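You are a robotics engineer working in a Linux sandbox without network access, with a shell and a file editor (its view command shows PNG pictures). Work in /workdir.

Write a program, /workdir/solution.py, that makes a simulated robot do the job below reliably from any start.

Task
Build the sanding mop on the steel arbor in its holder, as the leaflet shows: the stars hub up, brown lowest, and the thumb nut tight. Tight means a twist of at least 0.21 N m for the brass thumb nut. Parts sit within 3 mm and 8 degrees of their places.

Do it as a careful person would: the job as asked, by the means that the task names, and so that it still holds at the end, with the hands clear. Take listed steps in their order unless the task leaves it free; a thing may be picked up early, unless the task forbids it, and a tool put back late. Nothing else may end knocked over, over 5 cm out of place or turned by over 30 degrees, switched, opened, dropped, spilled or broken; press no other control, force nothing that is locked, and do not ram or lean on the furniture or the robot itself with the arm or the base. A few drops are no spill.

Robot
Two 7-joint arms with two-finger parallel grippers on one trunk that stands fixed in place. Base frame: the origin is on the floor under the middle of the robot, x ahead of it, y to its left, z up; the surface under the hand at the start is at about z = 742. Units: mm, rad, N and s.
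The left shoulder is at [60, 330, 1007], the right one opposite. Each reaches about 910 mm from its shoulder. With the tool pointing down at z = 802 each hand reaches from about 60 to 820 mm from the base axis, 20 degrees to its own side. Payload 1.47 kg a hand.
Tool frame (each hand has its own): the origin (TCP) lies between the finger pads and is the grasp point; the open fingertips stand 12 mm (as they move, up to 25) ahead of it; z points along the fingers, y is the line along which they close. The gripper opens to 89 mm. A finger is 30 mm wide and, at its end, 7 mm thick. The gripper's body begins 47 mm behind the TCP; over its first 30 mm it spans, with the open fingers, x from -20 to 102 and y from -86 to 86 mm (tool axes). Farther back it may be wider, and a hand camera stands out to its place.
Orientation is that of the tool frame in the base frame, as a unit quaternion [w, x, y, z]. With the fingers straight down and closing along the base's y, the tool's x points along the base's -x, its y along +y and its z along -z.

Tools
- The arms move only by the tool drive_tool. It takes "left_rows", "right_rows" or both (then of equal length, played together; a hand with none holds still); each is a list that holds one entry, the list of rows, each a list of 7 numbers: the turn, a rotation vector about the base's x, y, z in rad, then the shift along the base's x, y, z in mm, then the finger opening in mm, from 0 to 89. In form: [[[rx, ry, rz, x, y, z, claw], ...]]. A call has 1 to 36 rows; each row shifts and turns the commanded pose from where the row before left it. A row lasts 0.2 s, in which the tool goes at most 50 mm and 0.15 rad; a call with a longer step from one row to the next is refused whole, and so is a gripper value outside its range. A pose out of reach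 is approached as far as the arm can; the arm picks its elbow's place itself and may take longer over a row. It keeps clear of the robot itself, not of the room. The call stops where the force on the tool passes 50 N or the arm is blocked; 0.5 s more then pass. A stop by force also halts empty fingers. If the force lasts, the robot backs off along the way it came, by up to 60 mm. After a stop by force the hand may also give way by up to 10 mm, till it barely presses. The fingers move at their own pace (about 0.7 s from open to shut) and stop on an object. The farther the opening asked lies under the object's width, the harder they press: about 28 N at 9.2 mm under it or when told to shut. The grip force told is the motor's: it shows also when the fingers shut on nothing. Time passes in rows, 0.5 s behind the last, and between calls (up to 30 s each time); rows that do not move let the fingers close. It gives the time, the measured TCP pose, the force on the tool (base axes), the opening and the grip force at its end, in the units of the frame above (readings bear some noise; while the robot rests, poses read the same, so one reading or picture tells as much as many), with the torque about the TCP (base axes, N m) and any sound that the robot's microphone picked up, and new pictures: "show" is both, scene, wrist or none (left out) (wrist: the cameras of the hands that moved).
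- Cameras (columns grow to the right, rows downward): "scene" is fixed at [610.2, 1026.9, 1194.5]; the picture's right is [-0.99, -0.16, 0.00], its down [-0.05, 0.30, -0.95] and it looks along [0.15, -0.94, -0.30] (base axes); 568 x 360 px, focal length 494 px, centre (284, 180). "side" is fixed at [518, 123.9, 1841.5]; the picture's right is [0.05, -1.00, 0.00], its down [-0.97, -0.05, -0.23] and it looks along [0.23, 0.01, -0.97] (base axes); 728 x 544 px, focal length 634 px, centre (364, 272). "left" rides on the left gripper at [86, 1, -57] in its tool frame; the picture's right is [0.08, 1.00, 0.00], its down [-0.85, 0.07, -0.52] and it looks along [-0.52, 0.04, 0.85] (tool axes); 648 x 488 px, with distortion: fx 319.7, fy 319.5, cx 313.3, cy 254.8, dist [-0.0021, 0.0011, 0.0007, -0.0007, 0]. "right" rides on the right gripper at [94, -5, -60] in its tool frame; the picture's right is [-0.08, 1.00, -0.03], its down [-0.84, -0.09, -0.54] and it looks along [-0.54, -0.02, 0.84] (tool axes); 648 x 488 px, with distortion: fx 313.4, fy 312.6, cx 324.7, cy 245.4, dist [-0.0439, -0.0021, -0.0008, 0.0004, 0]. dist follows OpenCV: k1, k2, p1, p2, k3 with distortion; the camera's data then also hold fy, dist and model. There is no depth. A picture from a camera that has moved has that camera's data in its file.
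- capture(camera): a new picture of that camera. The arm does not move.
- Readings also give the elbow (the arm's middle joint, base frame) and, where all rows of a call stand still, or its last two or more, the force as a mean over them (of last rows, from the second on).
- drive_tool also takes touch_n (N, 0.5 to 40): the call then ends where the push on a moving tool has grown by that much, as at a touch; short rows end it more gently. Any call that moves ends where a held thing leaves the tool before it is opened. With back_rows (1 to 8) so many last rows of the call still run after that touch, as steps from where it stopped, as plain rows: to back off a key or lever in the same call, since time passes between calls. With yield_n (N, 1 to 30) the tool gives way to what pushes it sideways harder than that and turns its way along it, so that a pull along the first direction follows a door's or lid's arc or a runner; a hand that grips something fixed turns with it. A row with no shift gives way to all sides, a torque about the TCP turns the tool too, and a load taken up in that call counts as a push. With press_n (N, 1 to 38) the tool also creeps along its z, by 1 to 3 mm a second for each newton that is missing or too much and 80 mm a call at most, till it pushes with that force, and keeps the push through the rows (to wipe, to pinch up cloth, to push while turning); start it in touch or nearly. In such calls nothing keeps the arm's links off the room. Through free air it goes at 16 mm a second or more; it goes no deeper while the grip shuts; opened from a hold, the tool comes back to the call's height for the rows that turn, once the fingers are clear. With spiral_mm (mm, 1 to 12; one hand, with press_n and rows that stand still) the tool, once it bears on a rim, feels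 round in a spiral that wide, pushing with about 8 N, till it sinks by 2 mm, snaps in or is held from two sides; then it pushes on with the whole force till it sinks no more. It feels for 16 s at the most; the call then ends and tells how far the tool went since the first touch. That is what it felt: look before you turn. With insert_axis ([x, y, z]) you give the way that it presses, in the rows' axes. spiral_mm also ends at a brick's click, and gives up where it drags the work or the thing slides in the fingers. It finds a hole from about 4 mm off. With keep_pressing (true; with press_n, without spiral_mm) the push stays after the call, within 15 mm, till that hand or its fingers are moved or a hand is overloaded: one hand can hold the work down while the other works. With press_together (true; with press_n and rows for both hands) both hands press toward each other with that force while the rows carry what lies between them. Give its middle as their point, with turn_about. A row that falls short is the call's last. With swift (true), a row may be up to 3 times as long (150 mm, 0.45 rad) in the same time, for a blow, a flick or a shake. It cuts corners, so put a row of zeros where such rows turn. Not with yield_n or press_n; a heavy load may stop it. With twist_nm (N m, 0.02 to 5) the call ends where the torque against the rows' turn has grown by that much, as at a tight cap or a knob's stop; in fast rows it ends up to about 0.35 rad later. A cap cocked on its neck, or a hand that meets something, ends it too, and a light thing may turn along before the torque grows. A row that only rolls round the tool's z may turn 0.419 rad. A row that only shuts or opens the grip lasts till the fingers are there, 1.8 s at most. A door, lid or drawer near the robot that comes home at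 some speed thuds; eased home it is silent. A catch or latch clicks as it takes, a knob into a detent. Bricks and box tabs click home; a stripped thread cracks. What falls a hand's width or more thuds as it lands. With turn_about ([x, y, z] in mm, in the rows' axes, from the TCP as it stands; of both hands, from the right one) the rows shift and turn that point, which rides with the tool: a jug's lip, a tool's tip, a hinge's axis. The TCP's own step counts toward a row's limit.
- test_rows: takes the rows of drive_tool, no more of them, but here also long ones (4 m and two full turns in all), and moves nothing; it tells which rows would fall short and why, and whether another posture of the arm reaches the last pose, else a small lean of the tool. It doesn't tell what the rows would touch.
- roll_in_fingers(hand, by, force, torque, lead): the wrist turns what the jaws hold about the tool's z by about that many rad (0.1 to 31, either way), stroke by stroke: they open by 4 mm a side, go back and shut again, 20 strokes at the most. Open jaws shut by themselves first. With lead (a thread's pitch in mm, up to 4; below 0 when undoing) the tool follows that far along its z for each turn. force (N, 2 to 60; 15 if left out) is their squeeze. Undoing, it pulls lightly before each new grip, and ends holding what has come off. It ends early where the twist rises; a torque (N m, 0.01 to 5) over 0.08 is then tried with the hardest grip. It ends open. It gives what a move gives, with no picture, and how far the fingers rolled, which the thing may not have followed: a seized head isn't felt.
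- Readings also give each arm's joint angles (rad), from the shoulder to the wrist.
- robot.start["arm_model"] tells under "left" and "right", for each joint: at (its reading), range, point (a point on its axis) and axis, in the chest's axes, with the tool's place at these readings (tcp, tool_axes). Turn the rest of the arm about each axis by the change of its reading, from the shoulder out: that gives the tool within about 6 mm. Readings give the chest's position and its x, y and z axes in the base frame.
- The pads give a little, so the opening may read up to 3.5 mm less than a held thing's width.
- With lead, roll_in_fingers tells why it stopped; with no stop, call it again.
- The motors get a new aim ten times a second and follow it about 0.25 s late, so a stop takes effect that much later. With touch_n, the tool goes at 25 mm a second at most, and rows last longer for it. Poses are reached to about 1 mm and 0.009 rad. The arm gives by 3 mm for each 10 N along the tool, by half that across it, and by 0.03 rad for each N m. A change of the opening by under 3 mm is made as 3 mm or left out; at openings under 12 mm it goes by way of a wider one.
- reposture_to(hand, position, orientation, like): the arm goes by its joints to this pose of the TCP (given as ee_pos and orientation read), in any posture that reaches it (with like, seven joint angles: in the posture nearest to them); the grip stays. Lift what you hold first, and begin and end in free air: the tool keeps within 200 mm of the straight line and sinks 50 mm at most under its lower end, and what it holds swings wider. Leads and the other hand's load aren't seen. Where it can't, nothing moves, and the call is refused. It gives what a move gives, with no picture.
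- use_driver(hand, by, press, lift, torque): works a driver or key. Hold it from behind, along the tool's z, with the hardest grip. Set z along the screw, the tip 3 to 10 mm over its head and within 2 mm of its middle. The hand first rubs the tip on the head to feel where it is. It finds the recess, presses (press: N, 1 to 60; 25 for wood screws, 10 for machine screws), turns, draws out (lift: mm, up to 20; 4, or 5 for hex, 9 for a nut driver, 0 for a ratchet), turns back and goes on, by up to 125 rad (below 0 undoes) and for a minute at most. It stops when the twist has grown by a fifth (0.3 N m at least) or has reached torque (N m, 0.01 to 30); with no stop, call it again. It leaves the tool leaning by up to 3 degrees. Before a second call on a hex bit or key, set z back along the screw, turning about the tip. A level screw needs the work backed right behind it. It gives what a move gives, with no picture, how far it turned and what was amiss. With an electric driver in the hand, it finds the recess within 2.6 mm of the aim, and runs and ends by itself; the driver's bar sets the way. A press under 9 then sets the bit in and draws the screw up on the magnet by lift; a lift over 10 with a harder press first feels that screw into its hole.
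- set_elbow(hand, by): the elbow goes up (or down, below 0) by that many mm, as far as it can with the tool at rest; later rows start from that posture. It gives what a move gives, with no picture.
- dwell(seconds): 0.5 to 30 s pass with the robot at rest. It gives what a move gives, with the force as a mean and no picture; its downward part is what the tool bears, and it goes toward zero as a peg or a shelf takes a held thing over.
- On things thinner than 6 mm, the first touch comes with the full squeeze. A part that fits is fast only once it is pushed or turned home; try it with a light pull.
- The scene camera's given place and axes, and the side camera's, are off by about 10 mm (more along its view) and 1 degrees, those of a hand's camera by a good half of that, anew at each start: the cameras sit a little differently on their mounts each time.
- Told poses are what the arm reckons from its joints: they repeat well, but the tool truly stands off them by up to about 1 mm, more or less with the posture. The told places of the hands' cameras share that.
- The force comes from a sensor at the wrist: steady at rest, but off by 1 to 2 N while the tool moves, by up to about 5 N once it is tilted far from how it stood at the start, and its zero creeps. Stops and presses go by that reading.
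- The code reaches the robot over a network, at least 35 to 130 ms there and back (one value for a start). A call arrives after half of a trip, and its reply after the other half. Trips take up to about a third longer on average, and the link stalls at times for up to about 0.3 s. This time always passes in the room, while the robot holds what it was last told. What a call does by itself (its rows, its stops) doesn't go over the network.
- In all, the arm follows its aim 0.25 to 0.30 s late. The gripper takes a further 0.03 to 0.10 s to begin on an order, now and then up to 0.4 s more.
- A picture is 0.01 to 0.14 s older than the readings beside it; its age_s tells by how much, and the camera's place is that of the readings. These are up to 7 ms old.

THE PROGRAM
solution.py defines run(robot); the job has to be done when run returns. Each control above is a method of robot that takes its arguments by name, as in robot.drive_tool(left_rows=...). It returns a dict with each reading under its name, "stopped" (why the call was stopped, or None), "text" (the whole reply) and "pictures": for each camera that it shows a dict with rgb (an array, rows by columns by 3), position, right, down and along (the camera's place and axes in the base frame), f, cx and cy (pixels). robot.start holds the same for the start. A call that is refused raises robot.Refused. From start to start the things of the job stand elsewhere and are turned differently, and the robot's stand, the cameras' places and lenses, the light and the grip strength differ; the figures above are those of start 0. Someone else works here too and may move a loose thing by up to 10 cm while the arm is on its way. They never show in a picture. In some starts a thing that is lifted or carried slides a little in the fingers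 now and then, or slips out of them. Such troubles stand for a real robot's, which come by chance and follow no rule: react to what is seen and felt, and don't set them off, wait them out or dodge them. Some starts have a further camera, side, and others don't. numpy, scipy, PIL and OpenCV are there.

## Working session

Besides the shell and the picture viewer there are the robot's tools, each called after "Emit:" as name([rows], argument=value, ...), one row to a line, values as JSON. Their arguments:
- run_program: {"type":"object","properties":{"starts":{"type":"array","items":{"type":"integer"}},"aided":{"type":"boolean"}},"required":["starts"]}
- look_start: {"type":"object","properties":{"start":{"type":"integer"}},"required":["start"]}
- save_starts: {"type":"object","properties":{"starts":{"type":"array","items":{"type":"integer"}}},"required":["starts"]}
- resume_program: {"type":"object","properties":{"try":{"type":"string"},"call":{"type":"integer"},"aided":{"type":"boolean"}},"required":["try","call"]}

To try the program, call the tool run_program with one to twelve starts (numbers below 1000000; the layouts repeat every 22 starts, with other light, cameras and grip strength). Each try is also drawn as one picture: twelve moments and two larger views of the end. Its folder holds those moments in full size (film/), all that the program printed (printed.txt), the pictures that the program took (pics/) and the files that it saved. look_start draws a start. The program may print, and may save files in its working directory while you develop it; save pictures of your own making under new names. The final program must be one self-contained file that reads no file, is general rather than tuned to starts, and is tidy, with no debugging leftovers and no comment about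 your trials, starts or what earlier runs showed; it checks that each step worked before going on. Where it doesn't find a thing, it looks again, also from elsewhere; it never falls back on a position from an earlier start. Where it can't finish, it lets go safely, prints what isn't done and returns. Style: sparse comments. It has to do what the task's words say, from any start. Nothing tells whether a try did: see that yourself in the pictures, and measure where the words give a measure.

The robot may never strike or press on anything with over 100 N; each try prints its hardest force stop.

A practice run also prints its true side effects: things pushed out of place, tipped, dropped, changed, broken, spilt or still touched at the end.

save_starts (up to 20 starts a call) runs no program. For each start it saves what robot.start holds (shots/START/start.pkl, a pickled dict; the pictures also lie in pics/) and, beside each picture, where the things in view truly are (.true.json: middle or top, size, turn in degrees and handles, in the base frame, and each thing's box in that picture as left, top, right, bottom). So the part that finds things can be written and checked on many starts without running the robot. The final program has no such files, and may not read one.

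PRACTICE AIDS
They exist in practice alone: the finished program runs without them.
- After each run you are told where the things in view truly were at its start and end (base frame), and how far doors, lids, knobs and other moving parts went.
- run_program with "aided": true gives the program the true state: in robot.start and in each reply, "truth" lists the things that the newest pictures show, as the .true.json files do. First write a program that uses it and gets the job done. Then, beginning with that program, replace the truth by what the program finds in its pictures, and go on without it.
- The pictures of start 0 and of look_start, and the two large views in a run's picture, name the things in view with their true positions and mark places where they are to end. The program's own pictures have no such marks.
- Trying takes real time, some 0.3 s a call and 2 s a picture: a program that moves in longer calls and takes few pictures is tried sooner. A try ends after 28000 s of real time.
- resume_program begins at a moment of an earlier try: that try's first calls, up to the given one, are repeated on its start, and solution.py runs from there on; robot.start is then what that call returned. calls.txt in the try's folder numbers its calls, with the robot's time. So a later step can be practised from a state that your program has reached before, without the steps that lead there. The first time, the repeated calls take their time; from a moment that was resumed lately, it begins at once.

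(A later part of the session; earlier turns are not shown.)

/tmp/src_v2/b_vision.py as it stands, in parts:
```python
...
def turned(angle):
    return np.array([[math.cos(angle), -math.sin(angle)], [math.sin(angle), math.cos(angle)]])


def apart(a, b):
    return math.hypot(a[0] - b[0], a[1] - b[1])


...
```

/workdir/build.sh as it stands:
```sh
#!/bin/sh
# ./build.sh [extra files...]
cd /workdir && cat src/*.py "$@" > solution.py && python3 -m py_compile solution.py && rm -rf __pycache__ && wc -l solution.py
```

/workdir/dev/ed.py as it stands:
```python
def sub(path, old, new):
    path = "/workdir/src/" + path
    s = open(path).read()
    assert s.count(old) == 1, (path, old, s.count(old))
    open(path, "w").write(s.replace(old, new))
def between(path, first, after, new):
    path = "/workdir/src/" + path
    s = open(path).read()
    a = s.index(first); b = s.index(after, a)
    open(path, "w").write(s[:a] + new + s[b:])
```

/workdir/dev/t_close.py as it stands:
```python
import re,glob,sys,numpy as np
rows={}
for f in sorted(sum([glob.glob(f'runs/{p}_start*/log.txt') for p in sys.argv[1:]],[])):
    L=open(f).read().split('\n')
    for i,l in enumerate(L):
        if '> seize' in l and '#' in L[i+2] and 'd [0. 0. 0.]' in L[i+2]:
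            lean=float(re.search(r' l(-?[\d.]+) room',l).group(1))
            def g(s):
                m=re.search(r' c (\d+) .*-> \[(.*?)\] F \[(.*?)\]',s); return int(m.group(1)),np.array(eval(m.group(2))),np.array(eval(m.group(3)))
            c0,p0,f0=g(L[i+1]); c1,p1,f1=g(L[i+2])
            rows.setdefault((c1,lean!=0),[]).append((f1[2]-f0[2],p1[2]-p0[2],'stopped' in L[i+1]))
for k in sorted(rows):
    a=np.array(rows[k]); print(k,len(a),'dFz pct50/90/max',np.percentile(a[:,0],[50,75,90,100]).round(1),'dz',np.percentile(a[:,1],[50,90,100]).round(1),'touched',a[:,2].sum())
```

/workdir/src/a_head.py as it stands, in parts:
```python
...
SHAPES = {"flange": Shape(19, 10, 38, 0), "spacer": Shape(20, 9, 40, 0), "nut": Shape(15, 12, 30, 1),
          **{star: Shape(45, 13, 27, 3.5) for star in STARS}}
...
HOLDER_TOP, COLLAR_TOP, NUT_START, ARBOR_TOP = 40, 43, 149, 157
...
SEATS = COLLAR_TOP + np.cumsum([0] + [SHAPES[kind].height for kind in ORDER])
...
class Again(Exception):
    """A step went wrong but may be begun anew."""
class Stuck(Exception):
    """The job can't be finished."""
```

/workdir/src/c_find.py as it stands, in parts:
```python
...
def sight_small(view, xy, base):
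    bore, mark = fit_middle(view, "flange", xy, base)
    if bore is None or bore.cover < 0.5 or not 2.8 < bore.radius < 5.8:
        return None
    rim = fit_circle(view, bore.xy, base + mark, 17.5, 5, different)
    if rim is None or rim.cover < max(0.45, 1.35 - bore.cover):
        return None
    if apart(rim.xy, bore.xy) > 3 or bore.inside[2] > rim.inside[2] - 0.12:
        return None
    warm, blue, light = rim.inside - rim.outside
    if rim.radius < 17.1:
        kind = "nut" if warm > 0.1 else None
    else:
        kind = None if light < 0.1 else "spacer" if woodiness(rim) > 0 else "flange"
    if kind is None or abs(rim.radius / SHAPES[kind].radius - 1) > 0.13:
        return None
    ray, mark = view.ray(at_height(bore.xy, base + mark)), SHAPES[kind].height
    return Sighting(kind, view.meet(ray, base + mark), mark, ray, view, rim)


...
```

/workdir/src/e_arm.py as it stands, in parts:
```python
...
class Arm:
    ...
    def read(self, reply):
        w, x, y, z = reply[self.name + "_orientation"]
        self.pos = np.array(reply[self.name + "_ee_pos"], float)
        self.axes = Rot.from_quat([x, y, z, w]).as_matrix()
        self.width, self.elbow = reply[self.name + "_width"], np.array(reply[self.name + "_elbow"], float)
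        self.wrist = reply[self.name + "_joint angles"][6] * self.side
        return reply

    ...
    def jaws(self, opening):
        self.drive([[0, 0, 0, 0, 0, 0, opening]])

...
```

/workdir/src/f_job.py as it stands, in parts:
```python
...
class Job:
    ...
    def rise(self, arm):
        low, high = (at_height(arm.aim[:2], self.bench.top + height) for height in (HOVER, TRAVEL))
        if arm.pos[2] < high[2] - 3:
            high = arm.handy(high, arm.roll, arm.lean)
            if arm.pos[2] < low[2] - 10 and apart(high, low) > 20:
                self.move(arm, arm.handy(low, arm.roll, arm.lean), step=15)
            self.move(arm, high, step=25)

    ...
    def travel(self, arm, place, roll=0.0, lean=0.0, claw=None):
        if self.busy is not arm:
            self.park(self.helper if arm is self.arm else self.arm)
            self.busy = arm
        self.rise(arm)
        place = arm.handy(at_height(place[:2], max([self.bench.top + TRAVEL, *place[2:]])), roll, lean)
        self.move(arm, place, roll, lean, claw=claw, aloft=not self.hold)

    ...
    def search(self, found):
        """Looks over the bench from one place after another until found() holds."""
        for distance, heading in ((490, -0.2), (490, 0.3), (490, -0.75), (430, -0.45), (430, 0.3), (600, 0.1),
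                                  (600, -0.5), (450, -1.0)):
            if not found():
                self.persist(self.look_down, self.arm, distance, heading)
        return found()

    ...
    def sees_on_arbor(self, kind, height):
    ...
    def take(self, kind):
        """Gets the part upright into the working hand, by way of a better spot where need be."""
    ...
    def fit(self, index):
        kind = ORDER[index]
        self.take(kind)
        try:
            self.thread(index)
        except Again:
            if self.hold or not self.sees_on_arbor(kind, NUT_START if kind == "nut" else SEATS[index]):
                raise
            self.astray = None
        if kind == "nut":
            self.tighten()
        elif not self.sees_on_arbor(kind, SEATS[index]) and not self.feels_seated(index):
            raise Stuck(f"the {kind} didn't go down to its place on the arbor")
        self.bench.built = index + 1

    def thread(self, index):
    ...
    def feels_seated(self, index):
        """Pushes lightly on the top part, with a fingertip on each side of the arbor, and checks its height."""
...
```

Emit:
run_program(starts=[2021,2993,2995,2996,2997,2998,3003,3005,3006,3008,3010,3011])

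```text
start 2021: the program ran to its end; ended at 553 s after 255 calls; force stops 0; side effects: none; picture: runs/022_start2021/film.png
truly, at the start (base frame, mm): metal flange middle [650.0, 102.0, 735.0], turned 172.0 degrees; brown sanding star middle [536.0, -1.0, 737.0], turned 16.0 degrees; wooden spacer middle [582.0, 267.0, 735.0], turned -21.0 degrees; red sanding star middle [806.0, -86.0, 737.0], turned -31.0 degrees; wooden spacer middle [668.0, 386.0, 735.0], turned 107.0 degrees; orange sanding star middle [814.0, 366.0, 737.0], turned 159.0 degrees; wooden spacer middle [852.0, 274.0, 735.0], turned 0.0 degrees; yellow sanding star middle [760.0, 492.0, 737.0], turned 93.0 degrees; metal flange middle [835.0, 110.0, 735.0], turned 139.0 degrees; brass thumb nut middle [701.0, 138.0, 736.0], turned 58.0 degrees; steel arbor middle [735.0, 248.0, 811.0], turned -99.0 degrees
truly, at the end (base frame, mm): metal flange middle [735.0, 248.0, 778.0], turned 176.0 degrees; brown sanding star middle [735.0, 248.0, 790.0], turned 40.0 degrees; wooden spacer middle [735.0, 248.0, 845.0], turned -61.0 degrees; red sanding star middle [735.0, 248.0, 812.0], turned -79.0 degrees; wooden spacer middle [735.0, 248.0, 823.0], turned 96.0 degrees; orange sanding star middle [735.0, 248.0, 834.0], turned -156.0 degrees; wooden spacer middle [735.0, 248.0, 801.0], turned 41.0 degrees; yellow sanding star middle [735.0, 248.0, 856.0], turned 84.0 degrees; metal flange middle [735.0, 247.0, 867.0], turned 176.0 degrees; brass thumb nut middle [735.0, 248.0, 878.0], turned 102.0 degrees
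The mop is built and its nut is tight.

start 2993: the program ran to its end; ended at 539 s after 247 calls; force stops 0; side effects: none; picture: runs/022_start2993/film.png
truly, at the start (base frame, mm): metal flange middle [533.0, 106.0, 745.0], turned -158.0 degrees; brown sanding star middle [814.0, 578.0, 747.0], turned 49.0 degrees; wooden spacer middle [674.0, 444.0, 745.0], turned -54.0 degrees; red sanding star middle [510.0, 263.0, 747.0], turned -32.0 degrees; wooden spacer middle [674.0, -12.0, 745.0], turned -126.0 degrees; orange sanding star middle [758.0, 353.0, 747.0], turned -159.0 degrees; wooden spacer middle [692.0, 47.0, 745.0], turned 0.0 degrees; yellow sanding star middle [612.0, 563.0, 747.0], turned 123.0 degrees; metal flange middle [711.0, 119.0, 745.0], turned 26.0 degrees; brass thumb nut middle [544.0, 351.0, 746.0], turned 10.0 degrees; steel arbor middle [677.0, 251.0, 821.0], turned -100.0 degrees
truly, at the end (base frame, mm): metal flange middle [678.0, 251.0, 877.0], turned -143.0 degrees; brown sanding star middle [678.0, 251.0, 800.0], turned 68.0 degrees; wooden spacer middle [678.0, 251.0, 811.0], turned -78.0 degrees; red sanding star middle [678.0, 251.0, 821.0], turned -29.0 degrees; wooden spacer middle [678.0, 251.0, 854.0], turned -113.0 degrees; orange sanding star middle [678.0, 251.0, 843.0], turned -171.0 degrees; wooden spacer middle [678.0, 251.0, 832.0], turned 67.0 degrees; yellow sanding star middle [678.0, 251.0, 865.0], turned 97.0 degrees; metal flange middle [678.0, 251.0, 788.0], turned 68.0 degrees; brass thumb nut middle [678.0, 251.0, 888.0], turned -21.0 degrees; steel arbor middle [678.0, 251.0, 821.0], turned -101.0 degrees
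Trying again: the flange slid in the fingers.
Trying again: the brown star wasn't where it had been seen.
Trying again: the brown star wasn't where it had been seen.
Trying again: the yellow star slipped out of the fingers.
The mop is built and its nut is tight.

start 2995: the program ran to its end; ended at 441 s after 187 calls; force stops 0; side effects: none; picture: runs/022_start2995/film.png
truly, at the start (base frame, mm): metal flange middle [564.0, 27.0, 750.0], turned 162.0 degrees; brown sanding star middle [500.0, 525.0, 752.0], turned -25.0 degrees; wooden spacer middle [419.0, 319.0, 750.0], turned -101.0 degrees; red sanding star middle [661.0, 623.0, 752.0], turned 138.0 degrees; wooden spacer middle [616.0, 469.0, 750.0], turned 77.0 degrees; orange sanding star middle [447.0, 87.0, 752.0], turned -82.0 degrees; wooden spacer middle [649.0, 387.0, 750.0], turned -75.0 degrees; yellow sanding star middle [627.0, 138.0, 752.0], turned 28.0 degrees; metal flange middle [425.0, 431.0, 750.0], turned 137.0 degrees; brass thumb nut middle [472.0, 213.0, 751.0], turned -29.0 degrees; steel arbor middle [578.0, 280.0, 826.0], turned -91.0 degrees
truly, at the end (base frame, mm): metal flange middle [578.0, 280.0, 882.0], turned -172.0 degrees; brown sanding star middle [578.0, 280.0, 805.0], turned -52.0 degrees; wooden spacer middle [578.0, 280.0, 838.0], turned -119.0 degrees; red sanding star middle [578.0, 280.0, 827.0], turned 106.0 degrees; wooden spacer middle [578.0, 280.0, 860.0], turned 59.0 degrees; orange sanding star middle [578.0, 280.0, 849.0], turned -54.0 degrees; wooden spacer middle [578.0, 280.0, 816.0], turned -85.0 degrees; yellow sanding star middle [578.0, 280.0, 871.0], turned 41.0 degrees; metal flange middle [578.0, 280.0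, 793.0], turned 115.0 degrees; brass thumb nut middle [578.0, 280.0, 893.0], turned -35.0 degrees; steel arbor middle [578.0, 280.0, 826.0], turned -90.0 degrees
The mop is built and its nut is tight.

start 2996: the program ran to its end; ended at 524 s after 239 calls; force stops 0; side effects: none; picture: runs/022_start2996/film.png
truly, at the start (base frame, mm): metal flange middle [497.0, 172.0, 754.0], turned -105.0 degrees; brown sanding star middle [482.0, 317.0, 755.0], turned 147.0 degrees; wooden spacer middle [699.0, 75.0, 753.0], turned -74.0 degrees; red sanding star middle [374.0, 25.0, 755.0], turned 10.0 degrees; wooden spacer middle [526.0, -50.0, 753.0], turned 0.0 degrees; orange sanding star middle [671.0, 289.0, 755.0], turned 17.0 degrees; wooden spacer middle [647.0, 146.0, 753.0], turned -93.0 degrees; yellow sanding star middle [572.0, -195.0, 755.0], turned 48.0 degrees; metal flange middle [560.0, 179.0, 754.0], turned -98.0 degrees; brass thumb nut middle [660.0, -44.0, 755.0], turned 28.0 degrees; steel arbor middle [584.0, 79.0, 830.0], turned -88.0 degrees
truly, at the end (base frame, mm): metal flange middle [584.0, 79.0, 886.0], turned -128.0 degrees; brown sanding star middle [583.0, 79.0, 808.0], turned 120.0 degrees; wooden spacer middle [583.0, 79.0, 841.0], turned -73.0 degrees; red sanding star middle [583.0, 79.0, 830.0], turned 26.0 degrees; wooden spacer middle [584.0, 79.0, 863.0], turned 18.0 degrees; orange sanding star middle [584.0, 79.0, 852.0], turned -7.0 degrees; wooden spacer middle [583.0, 79.0, 819.0], turned -143.0 degrees; yellow sanding star middle [584.0, 79.0, 874.0], turned 83.0 degrees; metal flange middle [584.0, 79.0, 797.0], turned 171.0 degrees; brass thumb nut middle [584.0, 79.0, 897.0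], turned 16.0 degrees
Trying again: the flange slipped out of the fingers.
Trying again: the spacer slid in the fingers.
The mop is built and its nut is tight.

start 2997: the program ran to its end; ended at 521 s after 230 calls; force stops 0; side effects: none; picture: runs/022_start2997/film.png
truly, at the start (base frame, mm): metal flange middle [680.0, 233.0, 738.0], turned 29.0 degrees; brown sanding star middle [698.0, -171.0, 739.0], turned 0.0 degrees; wooden spacer middle [324.0, -41.0, 737.0], turned -145.0 degrees; red sanding star middle [577.0, -247.0, 739.0], turned 59.0 degrees; wooden spacer middle [480.0, -19.0, 737.0], turned -149.0 degrees; orange sanding star middle [709.0, 335.0, 739.0], turned 138.0 degrees; wooden spacer middle [592.0, -37.0, 737.0], turned 106.0 degrees; yellow sanding star middle [453.0, 187.0, 739.0], turned 141.0 degrees; metal flange middle [464.0, 61.0, 738.0], turned -51.0 degrees; brass thumb nut middle [727.0, 112.0, 739.0], turned 151.0 degrees; steel arbor middle [583.0, 60.0, 814.0], turned -88.0 degrees
truly, at the end (base frame, mm): metal flange middle [583.0, 60.0, 870.0], turned -44.0 degrees; brown sanding star middle [583.0, 60.0, 792.0], turned 47.0 degrees; wooden spacer middle [583.0, 60.0, 847.0], turned -117.0 degrees; red sanding star middle [583.0, 60.0, 814.0], turned 148.0 degrees; wooden spacer middle [583.0, 60.0, 825.0], turned -163.0 degrees; orange sanding star middle [583.0, 60.0, 836.0], turned 103.0 degrees; wooden spacer middle [583.0, 60.0, 803.0], turned 137.0 degrees; yellow sanding star middle [583.0, 60.0, 858.0], turned 135.0 degrees; metal flange middle [583.0, 60.0, 781.0], turned -32.0 degrees; brass thumb nut middle [583.0, 60.0, 881.0], turned -58.0 degrees
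Trying again: the flange slipped out of the fingers.
The mop is built and its nut is tight.

start 2998: the program ran to its end; ended at 483 s after 209 calls; force stops 0; side effects: none; picture: runs/022_start2998/film.png
truly, at the start (base frame, mm): metal flange middle [688.0, 438.0, 740.0], turned -42.0 degrees; brown sanding star middle [640.0, 568.0, 741.0], turned 151.0 degrees; wooden spacer middle [439.0, 461.0, 739.0], turned 45.0 degrees; red sanding star middle [702.0, 240.0, 741.0], turned -109.0 degrees; wooden spacer middle [523.0, 517.0, 739.0], turned 93.0 degrees; orange sanding star middle [543.0, 691.0, 741.0], turned 35.0 degrees; wooden spacer middle [372.0, 463.0, 739.0], turned 82.0 degrees; yellow sanding star middle [348.0, 206.0, 741.0], turned 116.0 degrees; metal flange middle [507.0, 262.0, 740.0], turned 15.0 degrees; brass thumb nut middle [564.0, 322.0, 741.0], turned 62.0 degrees; steel arbor middle [578.0, 412.0, 816.0], turned -80.0 degrees
truly, at the end (base frame, mm): metal flange middle [578.0, 412.0, 783.0], turned 174.0 degrees; brown sanding star middle [578.0, 412.0, 794.0], turned 84.0 degrees; wooden spacer middle [578.0, 412.0, 827.0], turned 37.0 degrees; red sanding star middle [578.0, 412.0, 816.0], turned -92.0 degrees; wooden spacer middle [578.0, 412.0, 805.0], turned 20.0 degrees; orange sanding star middle [578.0, 412.0, 838.0], turned 10.0 degrees; wooden spacer middle [578.0, 412.0, 849.0], turned 70.0 degrees; yellow sanding star middle [578.0, 412.0, 860.0], turned 150.0 degrees; metal flange middle [578.0, 412.0, 871.0], turned 34.0 degrees; brass thumb nut middle [578.0, 412.0, 882.0], turned 137.0 degrees; steel arbor middle [578.0, 412.0, 816.0], turned -79.0 degrees
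Trying again: the brown star wasn't where it had been seen.
Trying again: the brown star wasn't where it had been seen.
The mop is built and its nut is tight.

start 3003: the program ran to its end; ended at 530 s after 244 calls; force stops 0; side effects: none; picture: runs/022_start3003/film.png
truly, at the start (base frame, mm): metal flange middle [709.0, 151.0, 742.0], turned -39.0 degrees; brown sanding star middle [659.0, -231.0, 744.0], turned -22.0 degrees; wooden spacer middle [678.0, -28.0, 742.0], turned 107.0 degrees; red sanding star middle [691.0, 261.0, 744.0], turned 79.0 degrees; wooden spacer middle [559.0, 191.0, 742.0], turned 111.0 degrees; orange sanding star middle [400.0, 258.0, 744.0], turned -33.0 degrees; wooden spacer middle [477.0, 92.0, 742.0], turned -42.0 degrees; yellow sanding star middle [550.0, -93.0, 744.0], turned -100.0 degrees; metal flange middle [656.0, 164.0, 742.0], turned -56.0 degrees; brass thumb nut middle [670.0, -94.0, 743.0], turned 2.0 degrees; steel arbor middle [582.0, 46.0, 818.0], turned -90.0 degrees
truly, at the end (base frame, mm): metal flange middle [582.0, 46.0, 874.0], turned 3.0 degrees; brown sanding star middle [582.0, 46.0, 797.0], turned 35.0 degrees; wooden spacer middle [582.0, 46.0, 852.0], turned 131.0 degrees; red sanding star middle [582.0, 46.0, 819.0], turned 45.0 degrees; wooden spacer middle [582.0, 46.0, 808.0], turned 104.0 degrees; orange sanding star middle [582.0, 46.0, 841.0], turned -49.0 degrees; wooden spacer middle [582.0, 46.0, 830.0], turned -21.0 degrees; yellow sanding star middle [582.0, 46.0, 863.0], turned -88.0 degrees; metal flange middle [582.0, 46.0, 785.0], turned -106.0 degrees; brass thumb nut middle [582.0, 46.0, 885.0], turned -9.0 degrees
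Trying again: the fingers didn't get a true hold of the spacer.
Trying again: the spacer slipped out of the fingers.
The mop is built and its nut is tight.

start 3005: the program ran to its end; ended at 516 s after 224 calls; force stops 0; side effects: none; picture: runs/022_start3005/film.png
truly, at the start (base frame, mm): metal flange middle [516.0, 365.0, 747.0], turned -146.0 degrees; brown sanding star middle [688.0, 524.0, 749.0], turned -35.0 degrees; wooden spacer middle [386.0, 275.0, 747.0], turned 8.0 degrees; red sanding star middle [556.0, 516.0, 749.0], turned 105.0 degrees; wooden spacer middle [665.0, 340.0, 747.0], turned -89.0 degrees; orange sanding star middle [594.0, 102.0, 749.0], turned 52.0 degrees; wooden spacer middle [723.0, 395.0, 747.0], turned 15.0 degrees; yellow sanding star middle [441.0, 104.0, 749.0], turned 51.0 degrees; metal flange middle [462.0, 218.0, 747.0], turned -17.0 degrees; brass thumb nut middle [664.0, 198.0, 748.0], turned 126.0 degrees; steel arbor middle [572.0, 299.0, 823.0], turned -90.0 degrees
truly, at the end (base frame, mm): metal flange middle [572.0, 299.0, 790.0], turned 93.0 degrees; brown sanding star middle [572.0, 299.0, 802.0], turned -47.0 degrees; wooden spacer middle [572.0, 299.0, 856.0], turned 10.0 degrees; red sanding star middle [572.0, 299.0, 824.0], turned 62.0 degrees; wooden spacer middle [572.0, 299.0, 813.0], turned -148.0 degrees; orange sanding star middle [572.0, 299.0, 846.0], turned 70.0 degrees; wooden spacer middle [572.0, 299.0, 835.0], turned -148.0 degrees; yellow sanding star middle [572.0, 299.0, 867.0], turned 75.0 degrees; metal flange middle [572.0, 299.0, 879.0], turned -9.0 degrees; brass thumb nut middle [572.0, 299.0, 890.0], turned 116.0 degrees; steel arbor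 middle [572.0, 299.0, 823.0], turned -91.0 degrees
Trying again: the flange slipped out of the fingers.
Trying again: the red star slipped out of the fingers.
The mop is built and its nut is tight.

start 3006: the program ran to its end; ended at 456 s after 200 calls; force stops 0; side effects: none; picture: runs/022_start3006/film.png
truly, at the start (base frame, mm): metal flange middle [601.0, 408.0, 749.0], turned 10.0 degrees; brown sanding star middle [585.0, 46.0, 751.0], turned -149.0 degrees; wooden spacer middle [657.0, 141.0, 749.0], turned 140.0 degrees; red sanding star middle [793.0, 557.0, 751.0], turned -157.0 degrees; wooden spacer middle [731.0, 366.0, 749.0], turned 131.0 degrees; orange sanding star middle [488.0, 258.0, 751.0], turned 63.0 degrees; wooden spacer middle [493.0, 481.0, 749.0], turned -141.0 degrees; yellow sanding star middle [530.0, 572.0, 751.0], turned -127.0 degrees; metal flange middle [478.0, 395.0, 749.0], turned -61.0 degrees; brass thumb nut middle [483.0, 164.0, 750.0], turned -43.0 degrees; steel arbor middle [629.0, 310.0, 825.0], turned -95.0 degrees
truly, at the end (base frame, mm): metal flange middle [629.0, 310.0, 792.0], turned -75.0 degrees; brown sanding star middle [629.0, 310.0, 804.0], turned -126.0 degrees; wooden spacer middle [629.0, 310.0, 837.0], turned 153.0 degrees; red sanding star middle [629.0, 310.0, 826.0], turned -138.0 degrees; wooden spacer middle [629.0, 310.0, 815.0], turned 104.0 degrees; orange sanding star middle [629.0, 310.0, 848.0], turned 82.0 degrees; wooden spacer middle [629.0, 310.0, 859.0], turned -166.0 degrees; yellow sanding star middle [629.0, 310.0, 870.0], turned -159.0 degrees; metal flange middle [629.0, 310.0, 881.0], turned -75.0 degrees; brass thumb nut middle [629.0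, 310.0, 892.0], turned -34.0 degrees; steel arbor middle [629.0, 310.0, 825.0], turned -98.0 degrees
The mop is built and its nut is tight.

start 3008: the program ran to its end; ended at 453 s after 188 calls; force stops 0; side effects: none; picture: runs/022_start3008/film.png
truly, at the start (base frame, mm): metal flange middle [573.0, 461.0, 744.0], turned -67.0 degrees; brown sanding star middle [507.0, 59.0, 745.0], turned -147.0 degrees; wooden spacer middle [679.0, 334.0, 743.0], turned -173.0 degrees; red sanding star middle [716.0, 199.0, 745.0], turned 44.0 degrees; wooden spacer middle [702.0, 432.0, 743.0], turned -133.0 degrees; orange sanding star middle [645.0, 598.0, 745.0], turned 76.0 degrees; wooden spacer middle [424.0, 380.0, 743.0], turned -61.0 degrees; yellow sanding star middle [472.0, 507.0, 745.0], turned -95.0 degrees; metal flange middle [488.0, 243.0, 744.0], turned -160.0 degrees; brass thumb nut middle [421.0, 254.0, 745.0], turned -141.0 degrees; steel arbor middle [578.0, 326.0, 820.0], turned -83.0 degrees
truly, at the end (base frame, mm): metal flange middle [578.0, 326.0, 876.0], turned -83.0 degrees; brown sanding star middle [578.0, 326.0, 798.0], turned -116.0 degrees; wooden spacer middle [578.0, 326.0, 809.0], turned -164.0 degrees; red sanding star middle [578.0, 326.0, 820.0], turned 92.0 degrees; wooden spacer middle [578.0, 326.0, 831.0], turned 79.0 degrees; orange sanding star middle [578.0, 326.0, 842.0], turned 49.0 degrees; wooden spacer middle [578.0, 326.0, 853.0], turned -71.0 degrees; yellow sanding star middle [578.0, 326.0, 864.0], turned -120.0 degrees; metal flange middle [578.0, 326.0, 787.0], turned -149.0 degrees; brass thumb nut middle [578.0, 326.0, 887.0], turned -148.0 degrees; steel arbor middle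 [578.0, 326.0, 820.0], turned -83.0 degrees
The mop is built and its nut is tight.

start 3010: the program ran to its end; ended at 494 s after 213 calls; force stops 0; side effects: none; picture: runs/022_start3010/film.png
truly, at the start (base frame, mm): metal flange middle [625.0, -10.0, 740.0], turned -44.0 degrees; brown sanding star middle [401.0, -34.0, 742.0], turned -73.0 degrees; wooden spacer middle [515.0, -30.0, 740.0], turned -107.0 degrees; red sanding star middle [680.0, 360.0, 742.0], turned 16.0 degrees; wooden spacer middle [712.0, 224.0, 740.0], turned 88.0 degrees; orange sanding star middle [615.0, -195.0, 742.0], turned -41.0 degrees; wooden spacer middle [679.0, 91.0, 740.0], turned 66.0 degrees; yellow sanding star middle [421.0, 356.0, 742.0], turned 171.0 degrees; metal flange middle [515.0, 254.0, 740.0], turned 9.0 degrees; brass thumb nut middle [562.0, 170.0, 741.0], turned 88.0 degrees; steel arbor middle [586.0, 83.0, 816.0], turned -89.0 degrees
truly, at the end (base frame, mm): metal flange middle [586.0, 83.0, 783.0], turned -24.0 degrees; brown sanding star middle [586.0, 83.0, 795.0], turned -53.0 degrees; wooden spacer middle [586.0, 83.0, 828.0], turned -70.0 degrees; red sanding star middle [587.0, 83.0, 817.0], turned -11.0 degrees; wooden spacer middle [586.0, 83.0, 850.0], turned 126.0 degrees; orange sanding star middle [586.0, 83.0, 839.0], turned 17.0 degrees; wooden spacer middle [587.0, 83.0, 806.0], turned 49.0 degrees; yellow sanding star middle [586.0, 83.0, 861.0], turned 141.0 degrees; metal flange middle [586.0, 83.0, 872.0], turned -8.0 degrees; brass thumb nut middle [586.0, 83.0, 883.0], turned -38.0 degrees
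The mop is built and its nut is tight.

start 3011: the program ran to its end; ended at 468 s after 201 calls; force stops 0; side effects: none; picture: runs/022_start3011/film.png
truly, at the start (base frame, mm): metal flange middle [551.0, 117.0, 749.0], turned 172.0 degrees; brown sanding star middle [437.0, 14.0, 750.0], turned 16.0 degrees; wooden spacer middle [483.0, 282.0, 748.0], turned -21.0 degrees; red sanding star middle [707.0, -70.0, 750.0], turned -31.0 degrees; wooden spacer middle [569.0, 401.0, 748.0], turned 107.0 degrees; orange sanding star middle [715.0, 381.0, 750.0], turned 159.0 degrees; wooden spacer middle [753.0, 289.0, 748.0], turned 0.0 degrees; yellow sanding star middle [662.0, 507.0, 750.0], turned 93.0 degrees; metal flange middle [736.0, 125.0, 749.0], turned 139.0 degrees; brass thumb nut middle [602.0, 154.0, 750.0], turned 58.0 degrees; steel arbor middle [636.0, 263.0, 825.0], turned -99.0 degrees
truly, at the end (base frame, mm): metal flange middle [637.0, 263.0, 792.0], turned 180.0 degrees; brown sanding star middle [637.0, 263.0, 803.0], turned 48.0 degrees; wooden spacer middle [636.0, 263.0, 858.0], turned -63.0 degrees; red sanding star middle [636.0, 263.0, 825.0], turned 66.0 degrees; wooden spacer middle [636.0, 263.0, 836.0], turned 93.0 degrees; orange sanding star middle [636.0, 263.0, 847.0], turned 147.0 degrees; wooden spacer middle [636.0, 263.0, 814.0], turned -22.0 degrees; yellow sanding star middle [637.0, 263.0, 869.0], turned 68.0 degrees; metal flange middle [637.0, 263.0, 881.0], turned -157.0 degrees; brass thumb nut middle [637.0, 263.0, 892.0], turned 105.0 degrees; steel arbor middle [637.0, 263.0, 825.0], turned -99.0 degrees
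The mop is built and its nut is tight.
```

```bash
cd /workdir && python3 dev/t_close.py 022; cat > dev/t_slip.py <<'EOF'
import re,glob,sys
for f in sorted(sum([glob.glob(f'runs/{p}_start*/log.txt') for p in sys.argv[1:]],[])):
    L=open(f).read().split('\n')
    for i,l in enumerate(L):
        if '!!' in l and ('slipped' in l or 'slid' in l):
            calls=[x for x in L[:i] if re.search(r'#\d+ [lr] ',x)]
            j=max(k for k,x in enumerate(L[:i]) if '> seize' in x)
            t0=float(re.search(r'#\d+ [lr] ([\d.]+)',L[j+2])[1]); p0=eval(re.search(r'-> (\[.*?\])',L[j+2])[1])
            t1=float(re.search(r'#\d+ [lr] ([\d.]+)',calls[-1])[1]); p1=eval(re.search(r'-> (\[.*?\])',calls[-1])[1])
            nxt=[x for x in L[i:] if '> seize' in x][:1]
            q=re.search(r'Lie\((\[.*?\] \[.*?\])',nxt[0])[1] if nxt else ''
            print(f[5:-8],l.split('Again the')[1][:22],'dt %.1f'%(t1-t0),'from',[round(v) for v in p0],'moved',[round(a-b) for a,b in zip(p1,p0)],re.search(r' w ([\d.]+)',calls[-1])[1],'next',q)
EOF
python3 dev/t_slip.py 010 015 020 022
```

```text
(17, False) 50 dFz pct50/90/max [0.1 0.2 0.3 0.6] dz [0.  0.3 0.7] touched 0.0
(17, True) 11 dFz pct50/90/max [0.1 0.7 1.6 1.9] dz [0.2 1.1 1.7] touched 0.0
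(20, False) 14 dFz pct50/90/max [0.1 0.2 0.2 0.5] dz [0.  0.2 0.4] touched 0.0
(20, True) 1 dFz pct50/90/max [-0.2 -0.2 -0.2 -0.2] dz [-0.2 -0.2 -0.2] touched 0.0
(28, False) 28 dFz pct50/90/max [0.1 0.3 0.6 2.6] dz [0.1 0.3 1.6] touched 0.0
(28, True) 1 dFz pct50/90/max [0.1 0.1 0.1 0.1] dz [0.3 0.3 0.3] touched 0.0
(30, False) 38 dFz pct50/90/max [0.  0.3 0.5 0.7] dz [0.1 0.3 1.4] touched 0.0
(30, True) 2 dFz pct50/90/max [0.1 0.1 0.1 0.1] dz [0.5 0.8 0.9] touched 0.0Traceback (most recent call last):
  File "/workdir/dev/t_slip.py", line 7, in <module>
    j=max(k for k,x in enumerate(L[:i]) if '> seize' in x)
ValueError: max() iterable argument is empty
```

```bash
cd /workdir && python3 dev/t_slip.py 015 020 022
```

```text
015_start1015  brown star slipped ou dt 1.6 from [501, 524, 768] moved [-1, 0, 111] 16.8 next [500.1 523.9 734.7] [-0.01  0.02  1.  ]
015_start1015  yellow star slid in t dt 3.5 from [626, 138, 768] moved [-49, 142, 174] 26.1 next [398.  279.7 739. ] [0. 0. 1.]
015_start1030  spacer slipped out of dt 1.9 from [515, -30, 768] moved [0, 0, 139] 29.7 next [508.8 -42.6 742.9] [0. 0. 1.]
020_start2009  spacer slid in the fi dt 3.7 from [604, 215, 772] moved [-45, -134, 177] 38.5 next [515.1 -70.5 746.6] [0. 0. 1.]
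020_start2009  spacer slipped out of dt 3.7 from [514, -70, 772] moved [41, 133, 178] 29.9 next [556.4   4.1 746.7] [0. 0. 1.]
020_start2017  brown star slipped ou dt 0.9 from [481, 239, 769] moved [0, 0, 51] 17.1 next [480.8 239.3 739.3] [0. 0. 1.]
020_start2023  brown star slipped ou dt 1.8 from [494, 107, 781] moved [-1, -1, 157] 17.3 next [496.1 105.6 750.9] [0. 0. 1.]
022_start2993  flange slid in the fi dt 4.0 from [712, 119, 768] moved [-35, 131, 178] 36.8 next [633.9 100.7 741.5] [0. 0. 1.]
022_start2993  yellow star slipped o dt 1.6 from [613, 563, 771] moved [0, 0, 119] 17.2 next [612.9 564.  740.5] [0. 0. 1.]
022_start2996  flange slipped out of dt 3.6 from [558, 179, 776] moved [24, -92, 177] 27.9 next [570.5 143.4 748.4] [0. 0. 1.]
022_start2996  spacer slid in the fi dt 3.7 from [524, -51, 774] moved [59, 129, 177] 38.4 next [539.  -71.7 748. ] [0. 0. 1.]
022_start2997  orange star slipped o dt 4.4 from [709, 335, 763] moved [-127, -274, 172] 17.1 next [323.9 -41.5 732.7] [0. 0. 1.]
022_start2997  flange slipped out of dt 1.5 from [679, 233, 758] moved [0, 0, 78] 27.6 next [681.4 235.5 732.7] [0. 0. 1.]
022_start3003  spacer slipped out of dt 6.1 from [676, -26, 766] moved [-231, -60, 10] 30.0 next [559.2 191.3 737.5] [0. 0. 1.]
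022_start3005  flange slipped out of dt 1.5 from [514, 366, 768] moved [-1, 0, 89] 28.0 next [519.9 359.7 741.7] [0. 0. 1.]
022_start3005  red star slipped out  dt 3.4 from [555, 517, 773] moved [21, -147, 172] 17.1 next [573.5 429.6 742. ] [0. 0. 1.]
```

```bash
cd /workdir && ./build.sh && python3 - <<'EOF'
import ast,re,collections
src=open('solution.py').read(); t=ast.parse(src)
names=collections.Counter(re.findall(r'[A-Za-z_]\w*',src))
defs=[n.name for n in ast.walk(t) if isinstance(n,(ast.FunctionDef,ast.ClassDef))]
defs+=[n.id for n in ast.walk(t) if isinstance(n,ast.Name) and isinstance(n.ctx,ast.Store)]
defs+=[n.attr for n in ast.walk(t) if isinstance(n,ast.Attribute) and isinstance(n.ctx,ast.Store)]
print('used once:',[d for d in set(defs) if names[d]<2])
for f in ast.walk(t):
    if isinstance(f,ast.FunctionDef):
        st={n.id for n in ast.walk(f) if isinstance(n,ast.Name) and isinstance(n.ctx,ast.Store)}|{a.arg for a in f.args.args}
        ld={n.id for n in ast.walk(f) if isinstance(n,ast.Name) and isinstance(n.ctx,ast.Load)}
        if st-ld-{'_'}: print(f.name,st-ld-{'_'})
print([i+1 for i,l in enumerate(src.split('\n')) if len(l)>120])
EOF
grep -n -e "#" solution.py | cut -c1-150; grep -n -i -e truth -e "open(" -e print solution.py; grep -n -A22 "def retrieve" solution.py
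```

```text
1168 solution.py
used once: ['run']
sight_small {'blue'}
[]
12:# width: across the wall that the jaws take; foot: where that wall begins above the part's underside.
20:# Heights above the bench.
199:# ray aims at the point of the part's axis that lies mark above its underside.
202:# The middle of a part's underside, and the way its axis points.
204:# A star's tones less those of the bench round it.
643:        # The commanded pose isn't told: it is reckoned from the rows and drawn toward the readings.
698:# lean: the hand's lean when the part is level; rise: the TCP's height above the part's underside;
699:# offset: the part's axis in the tool's x and y.
730:    # Moving
768:    # Looking
872:    # Picking up and putting down
990:                # Leaning less on the way keeps the wrist from straightening, which swings the elbow out.
1074:    # Building
1111:        # The palm stays clear of the arbor's tip; the lowest parts slide the rest of the way.
728:                print(f"Trying again: {why}.")
1158:            print(f"The hands aren't clear: {why}.")
1165:        print("The mop is built and its nut is tight.")
1167:        print(f"Not finished: {why}. Not fitted: {', '.join(ORDER[job.bench.built:])}.")
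1004:    def retrieve(self, kind, near):
1005-        """Finds a part that fell or was missed and, unless it lies flat and free on the bench, lays it there."""
1006-        bench, views = self.bench, self.look_closely(near)
1007-        found = self.search(lambda: not bench.lacks(kind))
1008-        bench.true_cameras()
1009-        far = [part for part in bench.parts(kind) if apart(part.xy, near) > 220]
1010-        sure = [part for part in bench.parts(kind) if part in far or len(part.sightings) > 1 and bench.lies_free(part)]
1011-        if bench.lacks(kind, far if kind in STARS else sure):
1012-            lie = bench.fallen(views, kind, near, [] if kind in STARS else sure)
1013-            if lie is None:
1014-                if not found:
1015-                    raise Stuck(f"the {kind} wasn't found again")
1016-            elif lie.up[2] < 0:
1017-                raise Stuck(f"the {kind} has fallen on its hub")
1018-            elif lie.base[2] > bench.top + 4 or all(apart(part.xy, lie.base) > 3 for part in sure):
1019-                for part in bench.parts(kind):
1020-                    part.there = kind not in STARS and (part in sure or apart(part.xy, lie.base) > 35)
1021-                self.lay_flat(kind, lie)
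1022-        self.astray = None
1023-
1024-    def lay_flat(self, kind, lie):
1025-        grasp = self.plan(kind, lie._replace(base=lie.base + [0, 0, 6]), arms=[self.arm, self.helper], leans=LEANS)
1026-        if not grasp:
```

```bash
cd /workdir/dev && python3 - <<'EOF'
from ed import *
sub("c_find.py","    warm, blue, light = rim.inside - rim.outside\n","    warm, _, light = rim.inside - rim.outside\n")
sub("f_job.py",'''                    raise Stuck(f"the {kind} wasn't found again")
''','''                    # It may hang on the arbor's tip, from where a push sends it down.
                    self.feels_seated(bench.built)
                    raise Again(f"the {kind} wasn't found again")
''')
sub("f_job.py",'''        self.take(kind)
        try:
            self.thread(index)
        except Again:
            if self.hold or not self.sees_on_arbor(kind, NUT_START if kind == "nut" else SEATS[index]):
                raise
''','''        try:
            self.take(kind)
            self.thread(index)
        except Again:
            fell_here = self.astray and apart(self.astray[1], self.bench.arbor) < 60
            if not fell_here or not self.sees_on_arbor(kind, NUT_START if kind == "nut" else SEATS[index]):
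                raise
''')
EOF
cat drop.py short.py
```

```text
# ---- practice: let each part fall once on its way to the arbor ----
_rng = np.random.default_rng()
_thread = Job.thread; _dropped = set()
def _thread_drop(self, index):
    if index in _dropped: return _thread(self, index)
    _dropped.add(index)
    a, kind = self.arm, ORDER[index]
    rng = np.random.default_rng(int(abs(self.robot.start["left_ee_pos"][0]) * 10) + index)
    self.rise(a)
    way = self.bench.arbor - a.aim[:2]; n = math.ceil(np.linalg.norm(way) / 40)
    k = int(rng.integers(max(0, n - 4), n + 1))
    rows = [[0, 0, 0, *(way / n * (i < n)), 0, a.claw if i < k else SHAPES[kind].width + 12] for i in range(n + 2)]
    a.drive(rows); a.take_pose(); self.hold = None; self.astray = kind, a.pos[:2] - way / n * max(0, n - k - 2)
    self.robot.dwell(seconds=2)
    seen = {}
    for cam in self.robot.start["pictures"]:
        if cam != "right":
            for t in self.robot.capture(camera=cam)["truth"]: seen[(t["name"], tuple(t["centre"]))] = t
    _log("DROP", index, kind, f"row {k}/{n}", [(np.round(np.array(t["centre"]) - at_height(self.bench.arbor, self.bench.top)).tolist(), t["tilt"]) for t in seen.values() if kind.split()[0] in t["name"]])
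    raise Again("dropped")
Job.thread = _thread_drop
Job.tighten = lambda self: None
def _build(self):
    self.persist(self.find_arbor)
    self.search(lambda: all(len(self.bench.parts(kind)) >= ORDER.count(kind) for kind in SHAPES))
    _log("PARTS", *map(_fmt, self.bench.parts()))
    cv2.imwrite("map.png", np.clip(128 + self.bench.outside, 0, 255).astype(np.uint8)[::-1, ::-1] * np.uint8(np.abs(self.bench.outside[::-1, ::-1]) > 4.5))
    self.persist(self.make_room)
    for index in range(2):
        self.persist(self.fit, index)
Job.build = _build
```

```bash
cd /workdir && python3 - <<'EOF'
s=open('dev/drop.py').read()
a=s.index("    self.rise(a)"); b=s.index("    self.robot.dwell")
s=s[:a]+'''    k, n = round(rng.uniform(2, 9), 1), round(rng.uniform(0, 6.28), 1)
    self.travel(a, self.bench.arbor + k * turned(n)[:, 0])
    a.jaws(SHAPES[kind].width + 12); self.hold = None; self.astray = kind, a.pos[:2]
'''+s[b:]
open('dev/drop2.py','w').write(s)
EOF
./build.sh dev/trace.py dev/drop2.py
```

```text
1258 solution.py
```

Emit:
run_program(starts=[3,13,16,14], aided=true)

```text
start 3: the program ran to its end; ended at 754 s after 439 calls; force stops 0; side effects: none; picture: runs/023_start3/film.png
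truly, at the start (base frame, mm): metal flange middle [564.0, 27.0, 748.0], turned 162.0 degrees; brown sanding star middle [500.0, 525.0, 750.0], turned -25.0 degrees; wooden spacer middle [419.0, 319.0, 748.0], turned -101.0 degrees; red sanding star middle [661.0, 623.0, 750.0], turned 138.0 degrees; wooden spacer middle [616.0, 469.0, 748.0], turned 77.0 degrees; orange sanding star middle [447.0, 87.0, 750.0], turned -82.0 degrees; wooden spacer middle [649.0, 387.0, 748.0], turned -75.0 degrees; yellow sanding star middle [627.0, 138.0, 750.0], turned 28.0 degrees; metal flange middle [425.0, 431.0, 748.0], turned 137.0 degrees; brass thumb nut middle [472.0, 213.0, 749.0], turned -29.0 degrees; steel arbor middle [578.0, 280.0, 824.0], turned -91.0 degrees
truly, at the end (base frame, mm): metal flange middle [564.0, 27.0, 748.0], turned 162.0 degrees; brown sanding star middle [578.0, 280.0, 803.0], turned -67.0 degrees; wooden spacer middle [578.0, 280.0, 836.0], turned -57.0 degrees; red sanding star middle [578.0, 280.0, 825.0], turned 101.0 degrees; wooden spacer middle [616.0, 469.0, 748.0], turned 77.0 degrees; orange sanding star middle [546.0, 335.0, 780.0], turned 105.0 degrees; yellow sanding star middle [630.0, 133.0, 750.0], turned 29.0 degrees; brass thumb nut middle [472.0, 213.0, 749.0], turned -29.0 degrees; steel arbor middle [578.0, 280.0, 824.0], turned -90.0 degrees
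Trying again: dropped.
Trying again: dropped.
Trying again: dropped.
Trying again: dropped.
Trying again: dropped.
Trying again: the orange star wasn't found again.
Trying again: the orange star wasn't found again.
Trying again: the orange star wasn't found again.
Trying again: the orange star wasn't found again.
Trying again: the orange star wasn't found again.
Trying again: the orange star wasn't found again.
Not finished: the orange star wasn't found again. Not fitted: orange star, spacer, yellow star, flange, nut.

start 13: the program ran to its end; ended at 146 s after 92 calls; force stops 0; side effects: none; picture: runs/023_start13/film.png
truly, at the start (base frame, mm): metal flange middle [516.0, 365.0, 751.0], turned -146.0 degrees; brown sanding star middle [688.0, 524.0, 753.0], turned -35.0 degrees; wooden spacer middle [386.0, 275.0, 751.0], turned 8.0 degrees; red sanding star middle [556.0, 516.0, 753.0], turned 105.0 degrees; wooden spacer middle [665.0, 340.0, 751.0], turned -89.0 degrees; orange sanding star middle [594.0, 102.0, 753.0], turned 52.0 degrees; wooden spacer middle [723.0, 395.0, 751.0], turned 15.0 degrees; yellow sanding star middle [441.0, 104.0, 753.0], turned 51.0 degrees; metal flange middle [462.0, 218.0, 751.0], turned -17.0 degrees; brass thumb nut middle [664.0, 198.0, 752.0], turned 126.0 degrees; steel arbor middle [572.0, 299.0, 827.0], turned -90.0 degrees
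truly, at the end (base frame, mm): metal flange middle [741.0, 320.0, 751.0], turned 87.0 degrees; brown sanding star middle [564.0, 231.0, 767.0], turned 33.0 degrees; wooden spacer middle [386.0, 275.0, 751.0], turned 8.0 degrees; red sanding star middle [556.0, 516.0, 753.0], turned 105.0 degrees; wooden spacer middle [665.0, 340.0, 751.0], turned -89.0 degrees; orange sanding star middle [594.0, 102.0, 753.0], turned 52.0 degrees; wooden spacer middle [723.0, 395.0, 751.0], turned 15.0 degrees; yellow sanding star middle [441.0, 104.0, 753.0], turned 51.0 degrees; metal flange middle [572.0, 300.0, 794.0], turned -8.0 degrees; brass thumb nut middle [664.0, 198.0, 752.0], turned 126.0 degrees; steel arbor middle [572.0, 299.0, 827.0], turned -90.0 degrees
Trying again: dropped.
Trying again: dropped.
Not finished: the brown star has fallen on its hub. Not fitted: brown star, spacer, red star, spacer, orange star, spacer, yellow star, flange, nut.

start 16: the program ran to its end; ended at 157 s after 85 calls; force stops 0; side effects: none; picture: runs/023_start16/film.png
truly, at the start (base frame, mm): metal flange middle [573.0, 462.0, 743.0], turned -67.0 degrees; brown sanding star middle [507.0, 59.0, 745.0], turned -147.0 degrees; wooden spacer middle [679.0, 335.0, 743.0], turned -173.0 degrees; red sanding star middle [716.0, 199.0, 745.0], turned 44.0 degrees; wooden spacer middle [701.0, 432.0, 743.0], turned -133.0 degrees; orange sanding star middle [645.0, 598.0, 745.0], turned 76.0 degrees; wooden spacer middle [424.0, 380.0, 743.0], turned -61.0 degrees; yellow sanding star middle [472.0, 507.0, 745.0], turned -95.0 degrees; metal flange middle [488.0, 243.0, 743.0], turned -160.0 degrees; brass thumb nut middle [421.0, 254.0, 744.0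], turned -141.0 degrees; steel arbor middle [578.0, 327.0, 819.0], turned -83.0 degrees
truly, at the end (base frame, mm): metal flange middle [573.0, 462.0, 743.0], turned -67.0 degrees; brown sanding star middle [507.0, 59.0, 745.0], turned -147.0 degrees; wooden spacer middle [679.0, 335.0, 743.0], turned -173.0 degrees; red sanding star middle [716.0, 199.0, 745.0], turned 44.0 degrees; wooden spacer middle [701.0, 432.0, 743.0], turned -133.0 degrees; orange sanding star middle [645.0, 598.0, 745.0], turned 76.0 degrees; wooden spacer middle [424.0, 380.0, 743.0], turned -61.0 degrees; yellow sanding star middle [472.0, 507.0, 745.0], turned -95.0 degrees; metal flange middle [466.0, 209.0, 758.0], turned 140.0 degrees; brass thumb nut middle [421.0, 254.0, 744.0], turned -141.0 degrees; steel arbor middle [578.0, 326.0, 819.0], turned -83.0 degrees
Trying again: dropped.
Trying again: the fingers met something over the flange.
Not finished: the hands can't get at the fallen flange. Not fitted: flange, brown star, spacer, red star, spacer, orange star, spacer, yellow star, flange, nut.

start 14: the program ran to its end; ended at 132 s after 80 calls; force stops 0; side effects: none; picture: runs/023_start14/film.png
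truly, at the start (base frame, mm): metal flange middle [609.0, 508.0, 744.0], turned 10.0 degrees; brown sanding star middle [594.0, 145.0, 746.0], turned -149.0 degrees; wooden spacer middle [665.0, 241.0, 744.0], turned 140.0 degrees; red sanding star middle [802.0, 657.0, 746.0], turned -157.0 degrees; wooden spacer middle [740.0, 466.0, 744.0], turned 131.0 degrees; orange sanding star middle [497.0, 357.0, 746.0], turned 63.0 degrees; wooden spacer middle [502.0, 581.0, 744.0], turned -141.0 degrees; yellow sanding star middle [539.0, 672.0, 746.0], turned -127.0 degrees; metal flange middle [486.0, 494.0, 744.0], turned -61.0 degrees; brass thumb nut middle [491.0, 264.0, 745.0], turned -43.0 degrees; steel arbor middle [637.0, 410.0, 820.0], turned -95.0 degrees
truly, at the end (base frame, mm): metal flange middle [637.0, 410.0, 787.0], turned 19.0 degrees; brown sanding star middle [618.0, 323.0, 746.0], turned 100.0 degrees; wooden spacer middle [665.0, 241.0, 744.0], turned 140.0 degrees; red sanding star middle [802.0, 657.0, 746.0], turned -157.0 degrees; wooden spacer middle [740.0, 466.0, 744.0], turned 131.0 degrees; orange sanding star middle [497.0, 357.0, 746.0], turned 63.0 degrees; wooden spacer middle [502.0, 581.0, 744.0], turned -141.0 degrees; yellow sanding star middle [539.0, 672.0, 746.0], turned -127.0 degrees; metal flange middle [486.0, 494.0, 744.0], turned -61.0 degrees; brass thumb nut middle [491.0, 264.0, 745.0], turned -43.0 degrees; steel arbor middle [637.0, 410.0, 820.0], turned -95.0 degrees
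Trying again: dropped.
Trying again: dropped.
Not finished: the brown star has fallen on its hub. Not fitted: brown star, spacer, red star, spacer, orange star, spacer, yellow star, flange, nut.
```

```bash
cd /workdir && for s in 3 13 16 14; do echo "== $s"; grep -e DROP -e '= fallen' runs/023_start$s/log.txt | cut -c1-170 | head -11; done; ls runs/023_start3/film | tail -3; cat dev/mont.py | head
```

```text
== 3
 DROP 0 flange row 8.5/5.5 [([-14.0, -252.0, 7.0], 0), ([53.0, -114.0, 11.0], 0)]
   = fallen [.,.,.] flange [583.4 273.1] [<flange [563.08  25.64] n8>] -> Lie([631.  163.3 747. ] [-0.01  0.04  1.  ]) 
 DROP 1 brown star row 2.3/3.1 [([-5.0, -0.0, 159.0], 47)]
   = fallen [.,.,.] brown star [574.9 279.3] [] -> None 
 DROP 2 spacer row 8.6/2.3 [([-165.0, 35.0, 6.0], 0), ([38.0, 190.0, 6.0], 0), ([-150.0, 73.0, 6.0], 0)]
 DROP 3 red star row 3.1/3.8 [([0.0, 1.0, 83.0], 0)]
 DROP 4 spacer row 5.2/5.4 [([62.0, -67.0, 6.0], 0), ([38.0, 190.0, 6.0], 0), ([0.0, 1.0, 72.0], 0)]
 DROP 5 orange star row 7.4/2.0 [([-5.0, 9.0, 160.0], 35)]
   = fallen [.,.,.] orange star [574.7 285.9] [] -> None 
   = fallen [.,.,.] orange star [574.7 285.9] [] -> None 
   = fallen [.,.,.] orange star [574.7 285.9] [] -> None 
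== 13
 DROP 0 flange row 2.6/0.1 [([170.0, 21.0, 6.0], 180), ([-109.0, -81.0, 6.0], 0)]
 DROP 1 brown star row 8.1/4.6 [([-0.0, -10.0, 160.0], 38)]
   = fallen [.,.,.] brown star [570.8 291.6] [] -> Lie([563.5 227.8 771.7] [ 0.01  0.48 -0.87]) 
== 16
 DROP 0 flange row 4.3/3.9 [([-5.0, 135.0, 5.0], 0), ([-112.0, -118.0, 20.0], 90)]
   = fallen [.,.,.] flange [574.5 324.4] [<flange [572.38 462.13] n16>] -> Lie([557.4 475.4 709.6] [ 0.24 -0.23  0.94]) 
   = fallen [.,.,.] flange [557.43 475.41] [<flange [572.29 462.08] n26>] -> Lie([765.3 485.9 752. ] [-0.52  0.    0.86]) 
== 14
 DROP 0 flange row 6.9/5.9 [([102.0, -40.0, 5.0], 0), ([-151.0, 84.0, 5.0], 0)]
 DROP 1 brown star row 8.3/4.4 [([-19.0, -87.0, 7.0], 180)]
   = fallen [.,.,.] brown star [633.8 402. ] [] -> Lie([617.2 322.7 751.5] [-0.01 -0.01 -1.  ]) 
09_572s.png
10_669s.png
11_754s.png
import sys,cv2,numpy as np
def mont(ims,out,cols=3,scale=1.0):
    ims=[cv2.resize(i,None,fx=scale,fy=scale,interpolation=cv2.INTER_CUBIC if scale>1 else cv2.INTER_AREA) for i in ims]
    H=max(i.shape[0] for i in ims);W=max(i.shape[1] for i in ims)
    ims=[cv2.copyMakeBorder(i,0,H-i.shape[0],0,W-i.shape[1],0) for i in ims]
    while len(ims)%cols: ims.append(np.zeros_like(ims[0]))
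    cv2.imwrite(out,np.vstack([np.hstack(ims[k:k+cols]) for k in range(0,len(ims),cols)]))
if __name__=='__main__':
    out,cols,scale=sys.argv[1],int(sys.argv[2]),float(sys.argv[3])
    ims=[]
```

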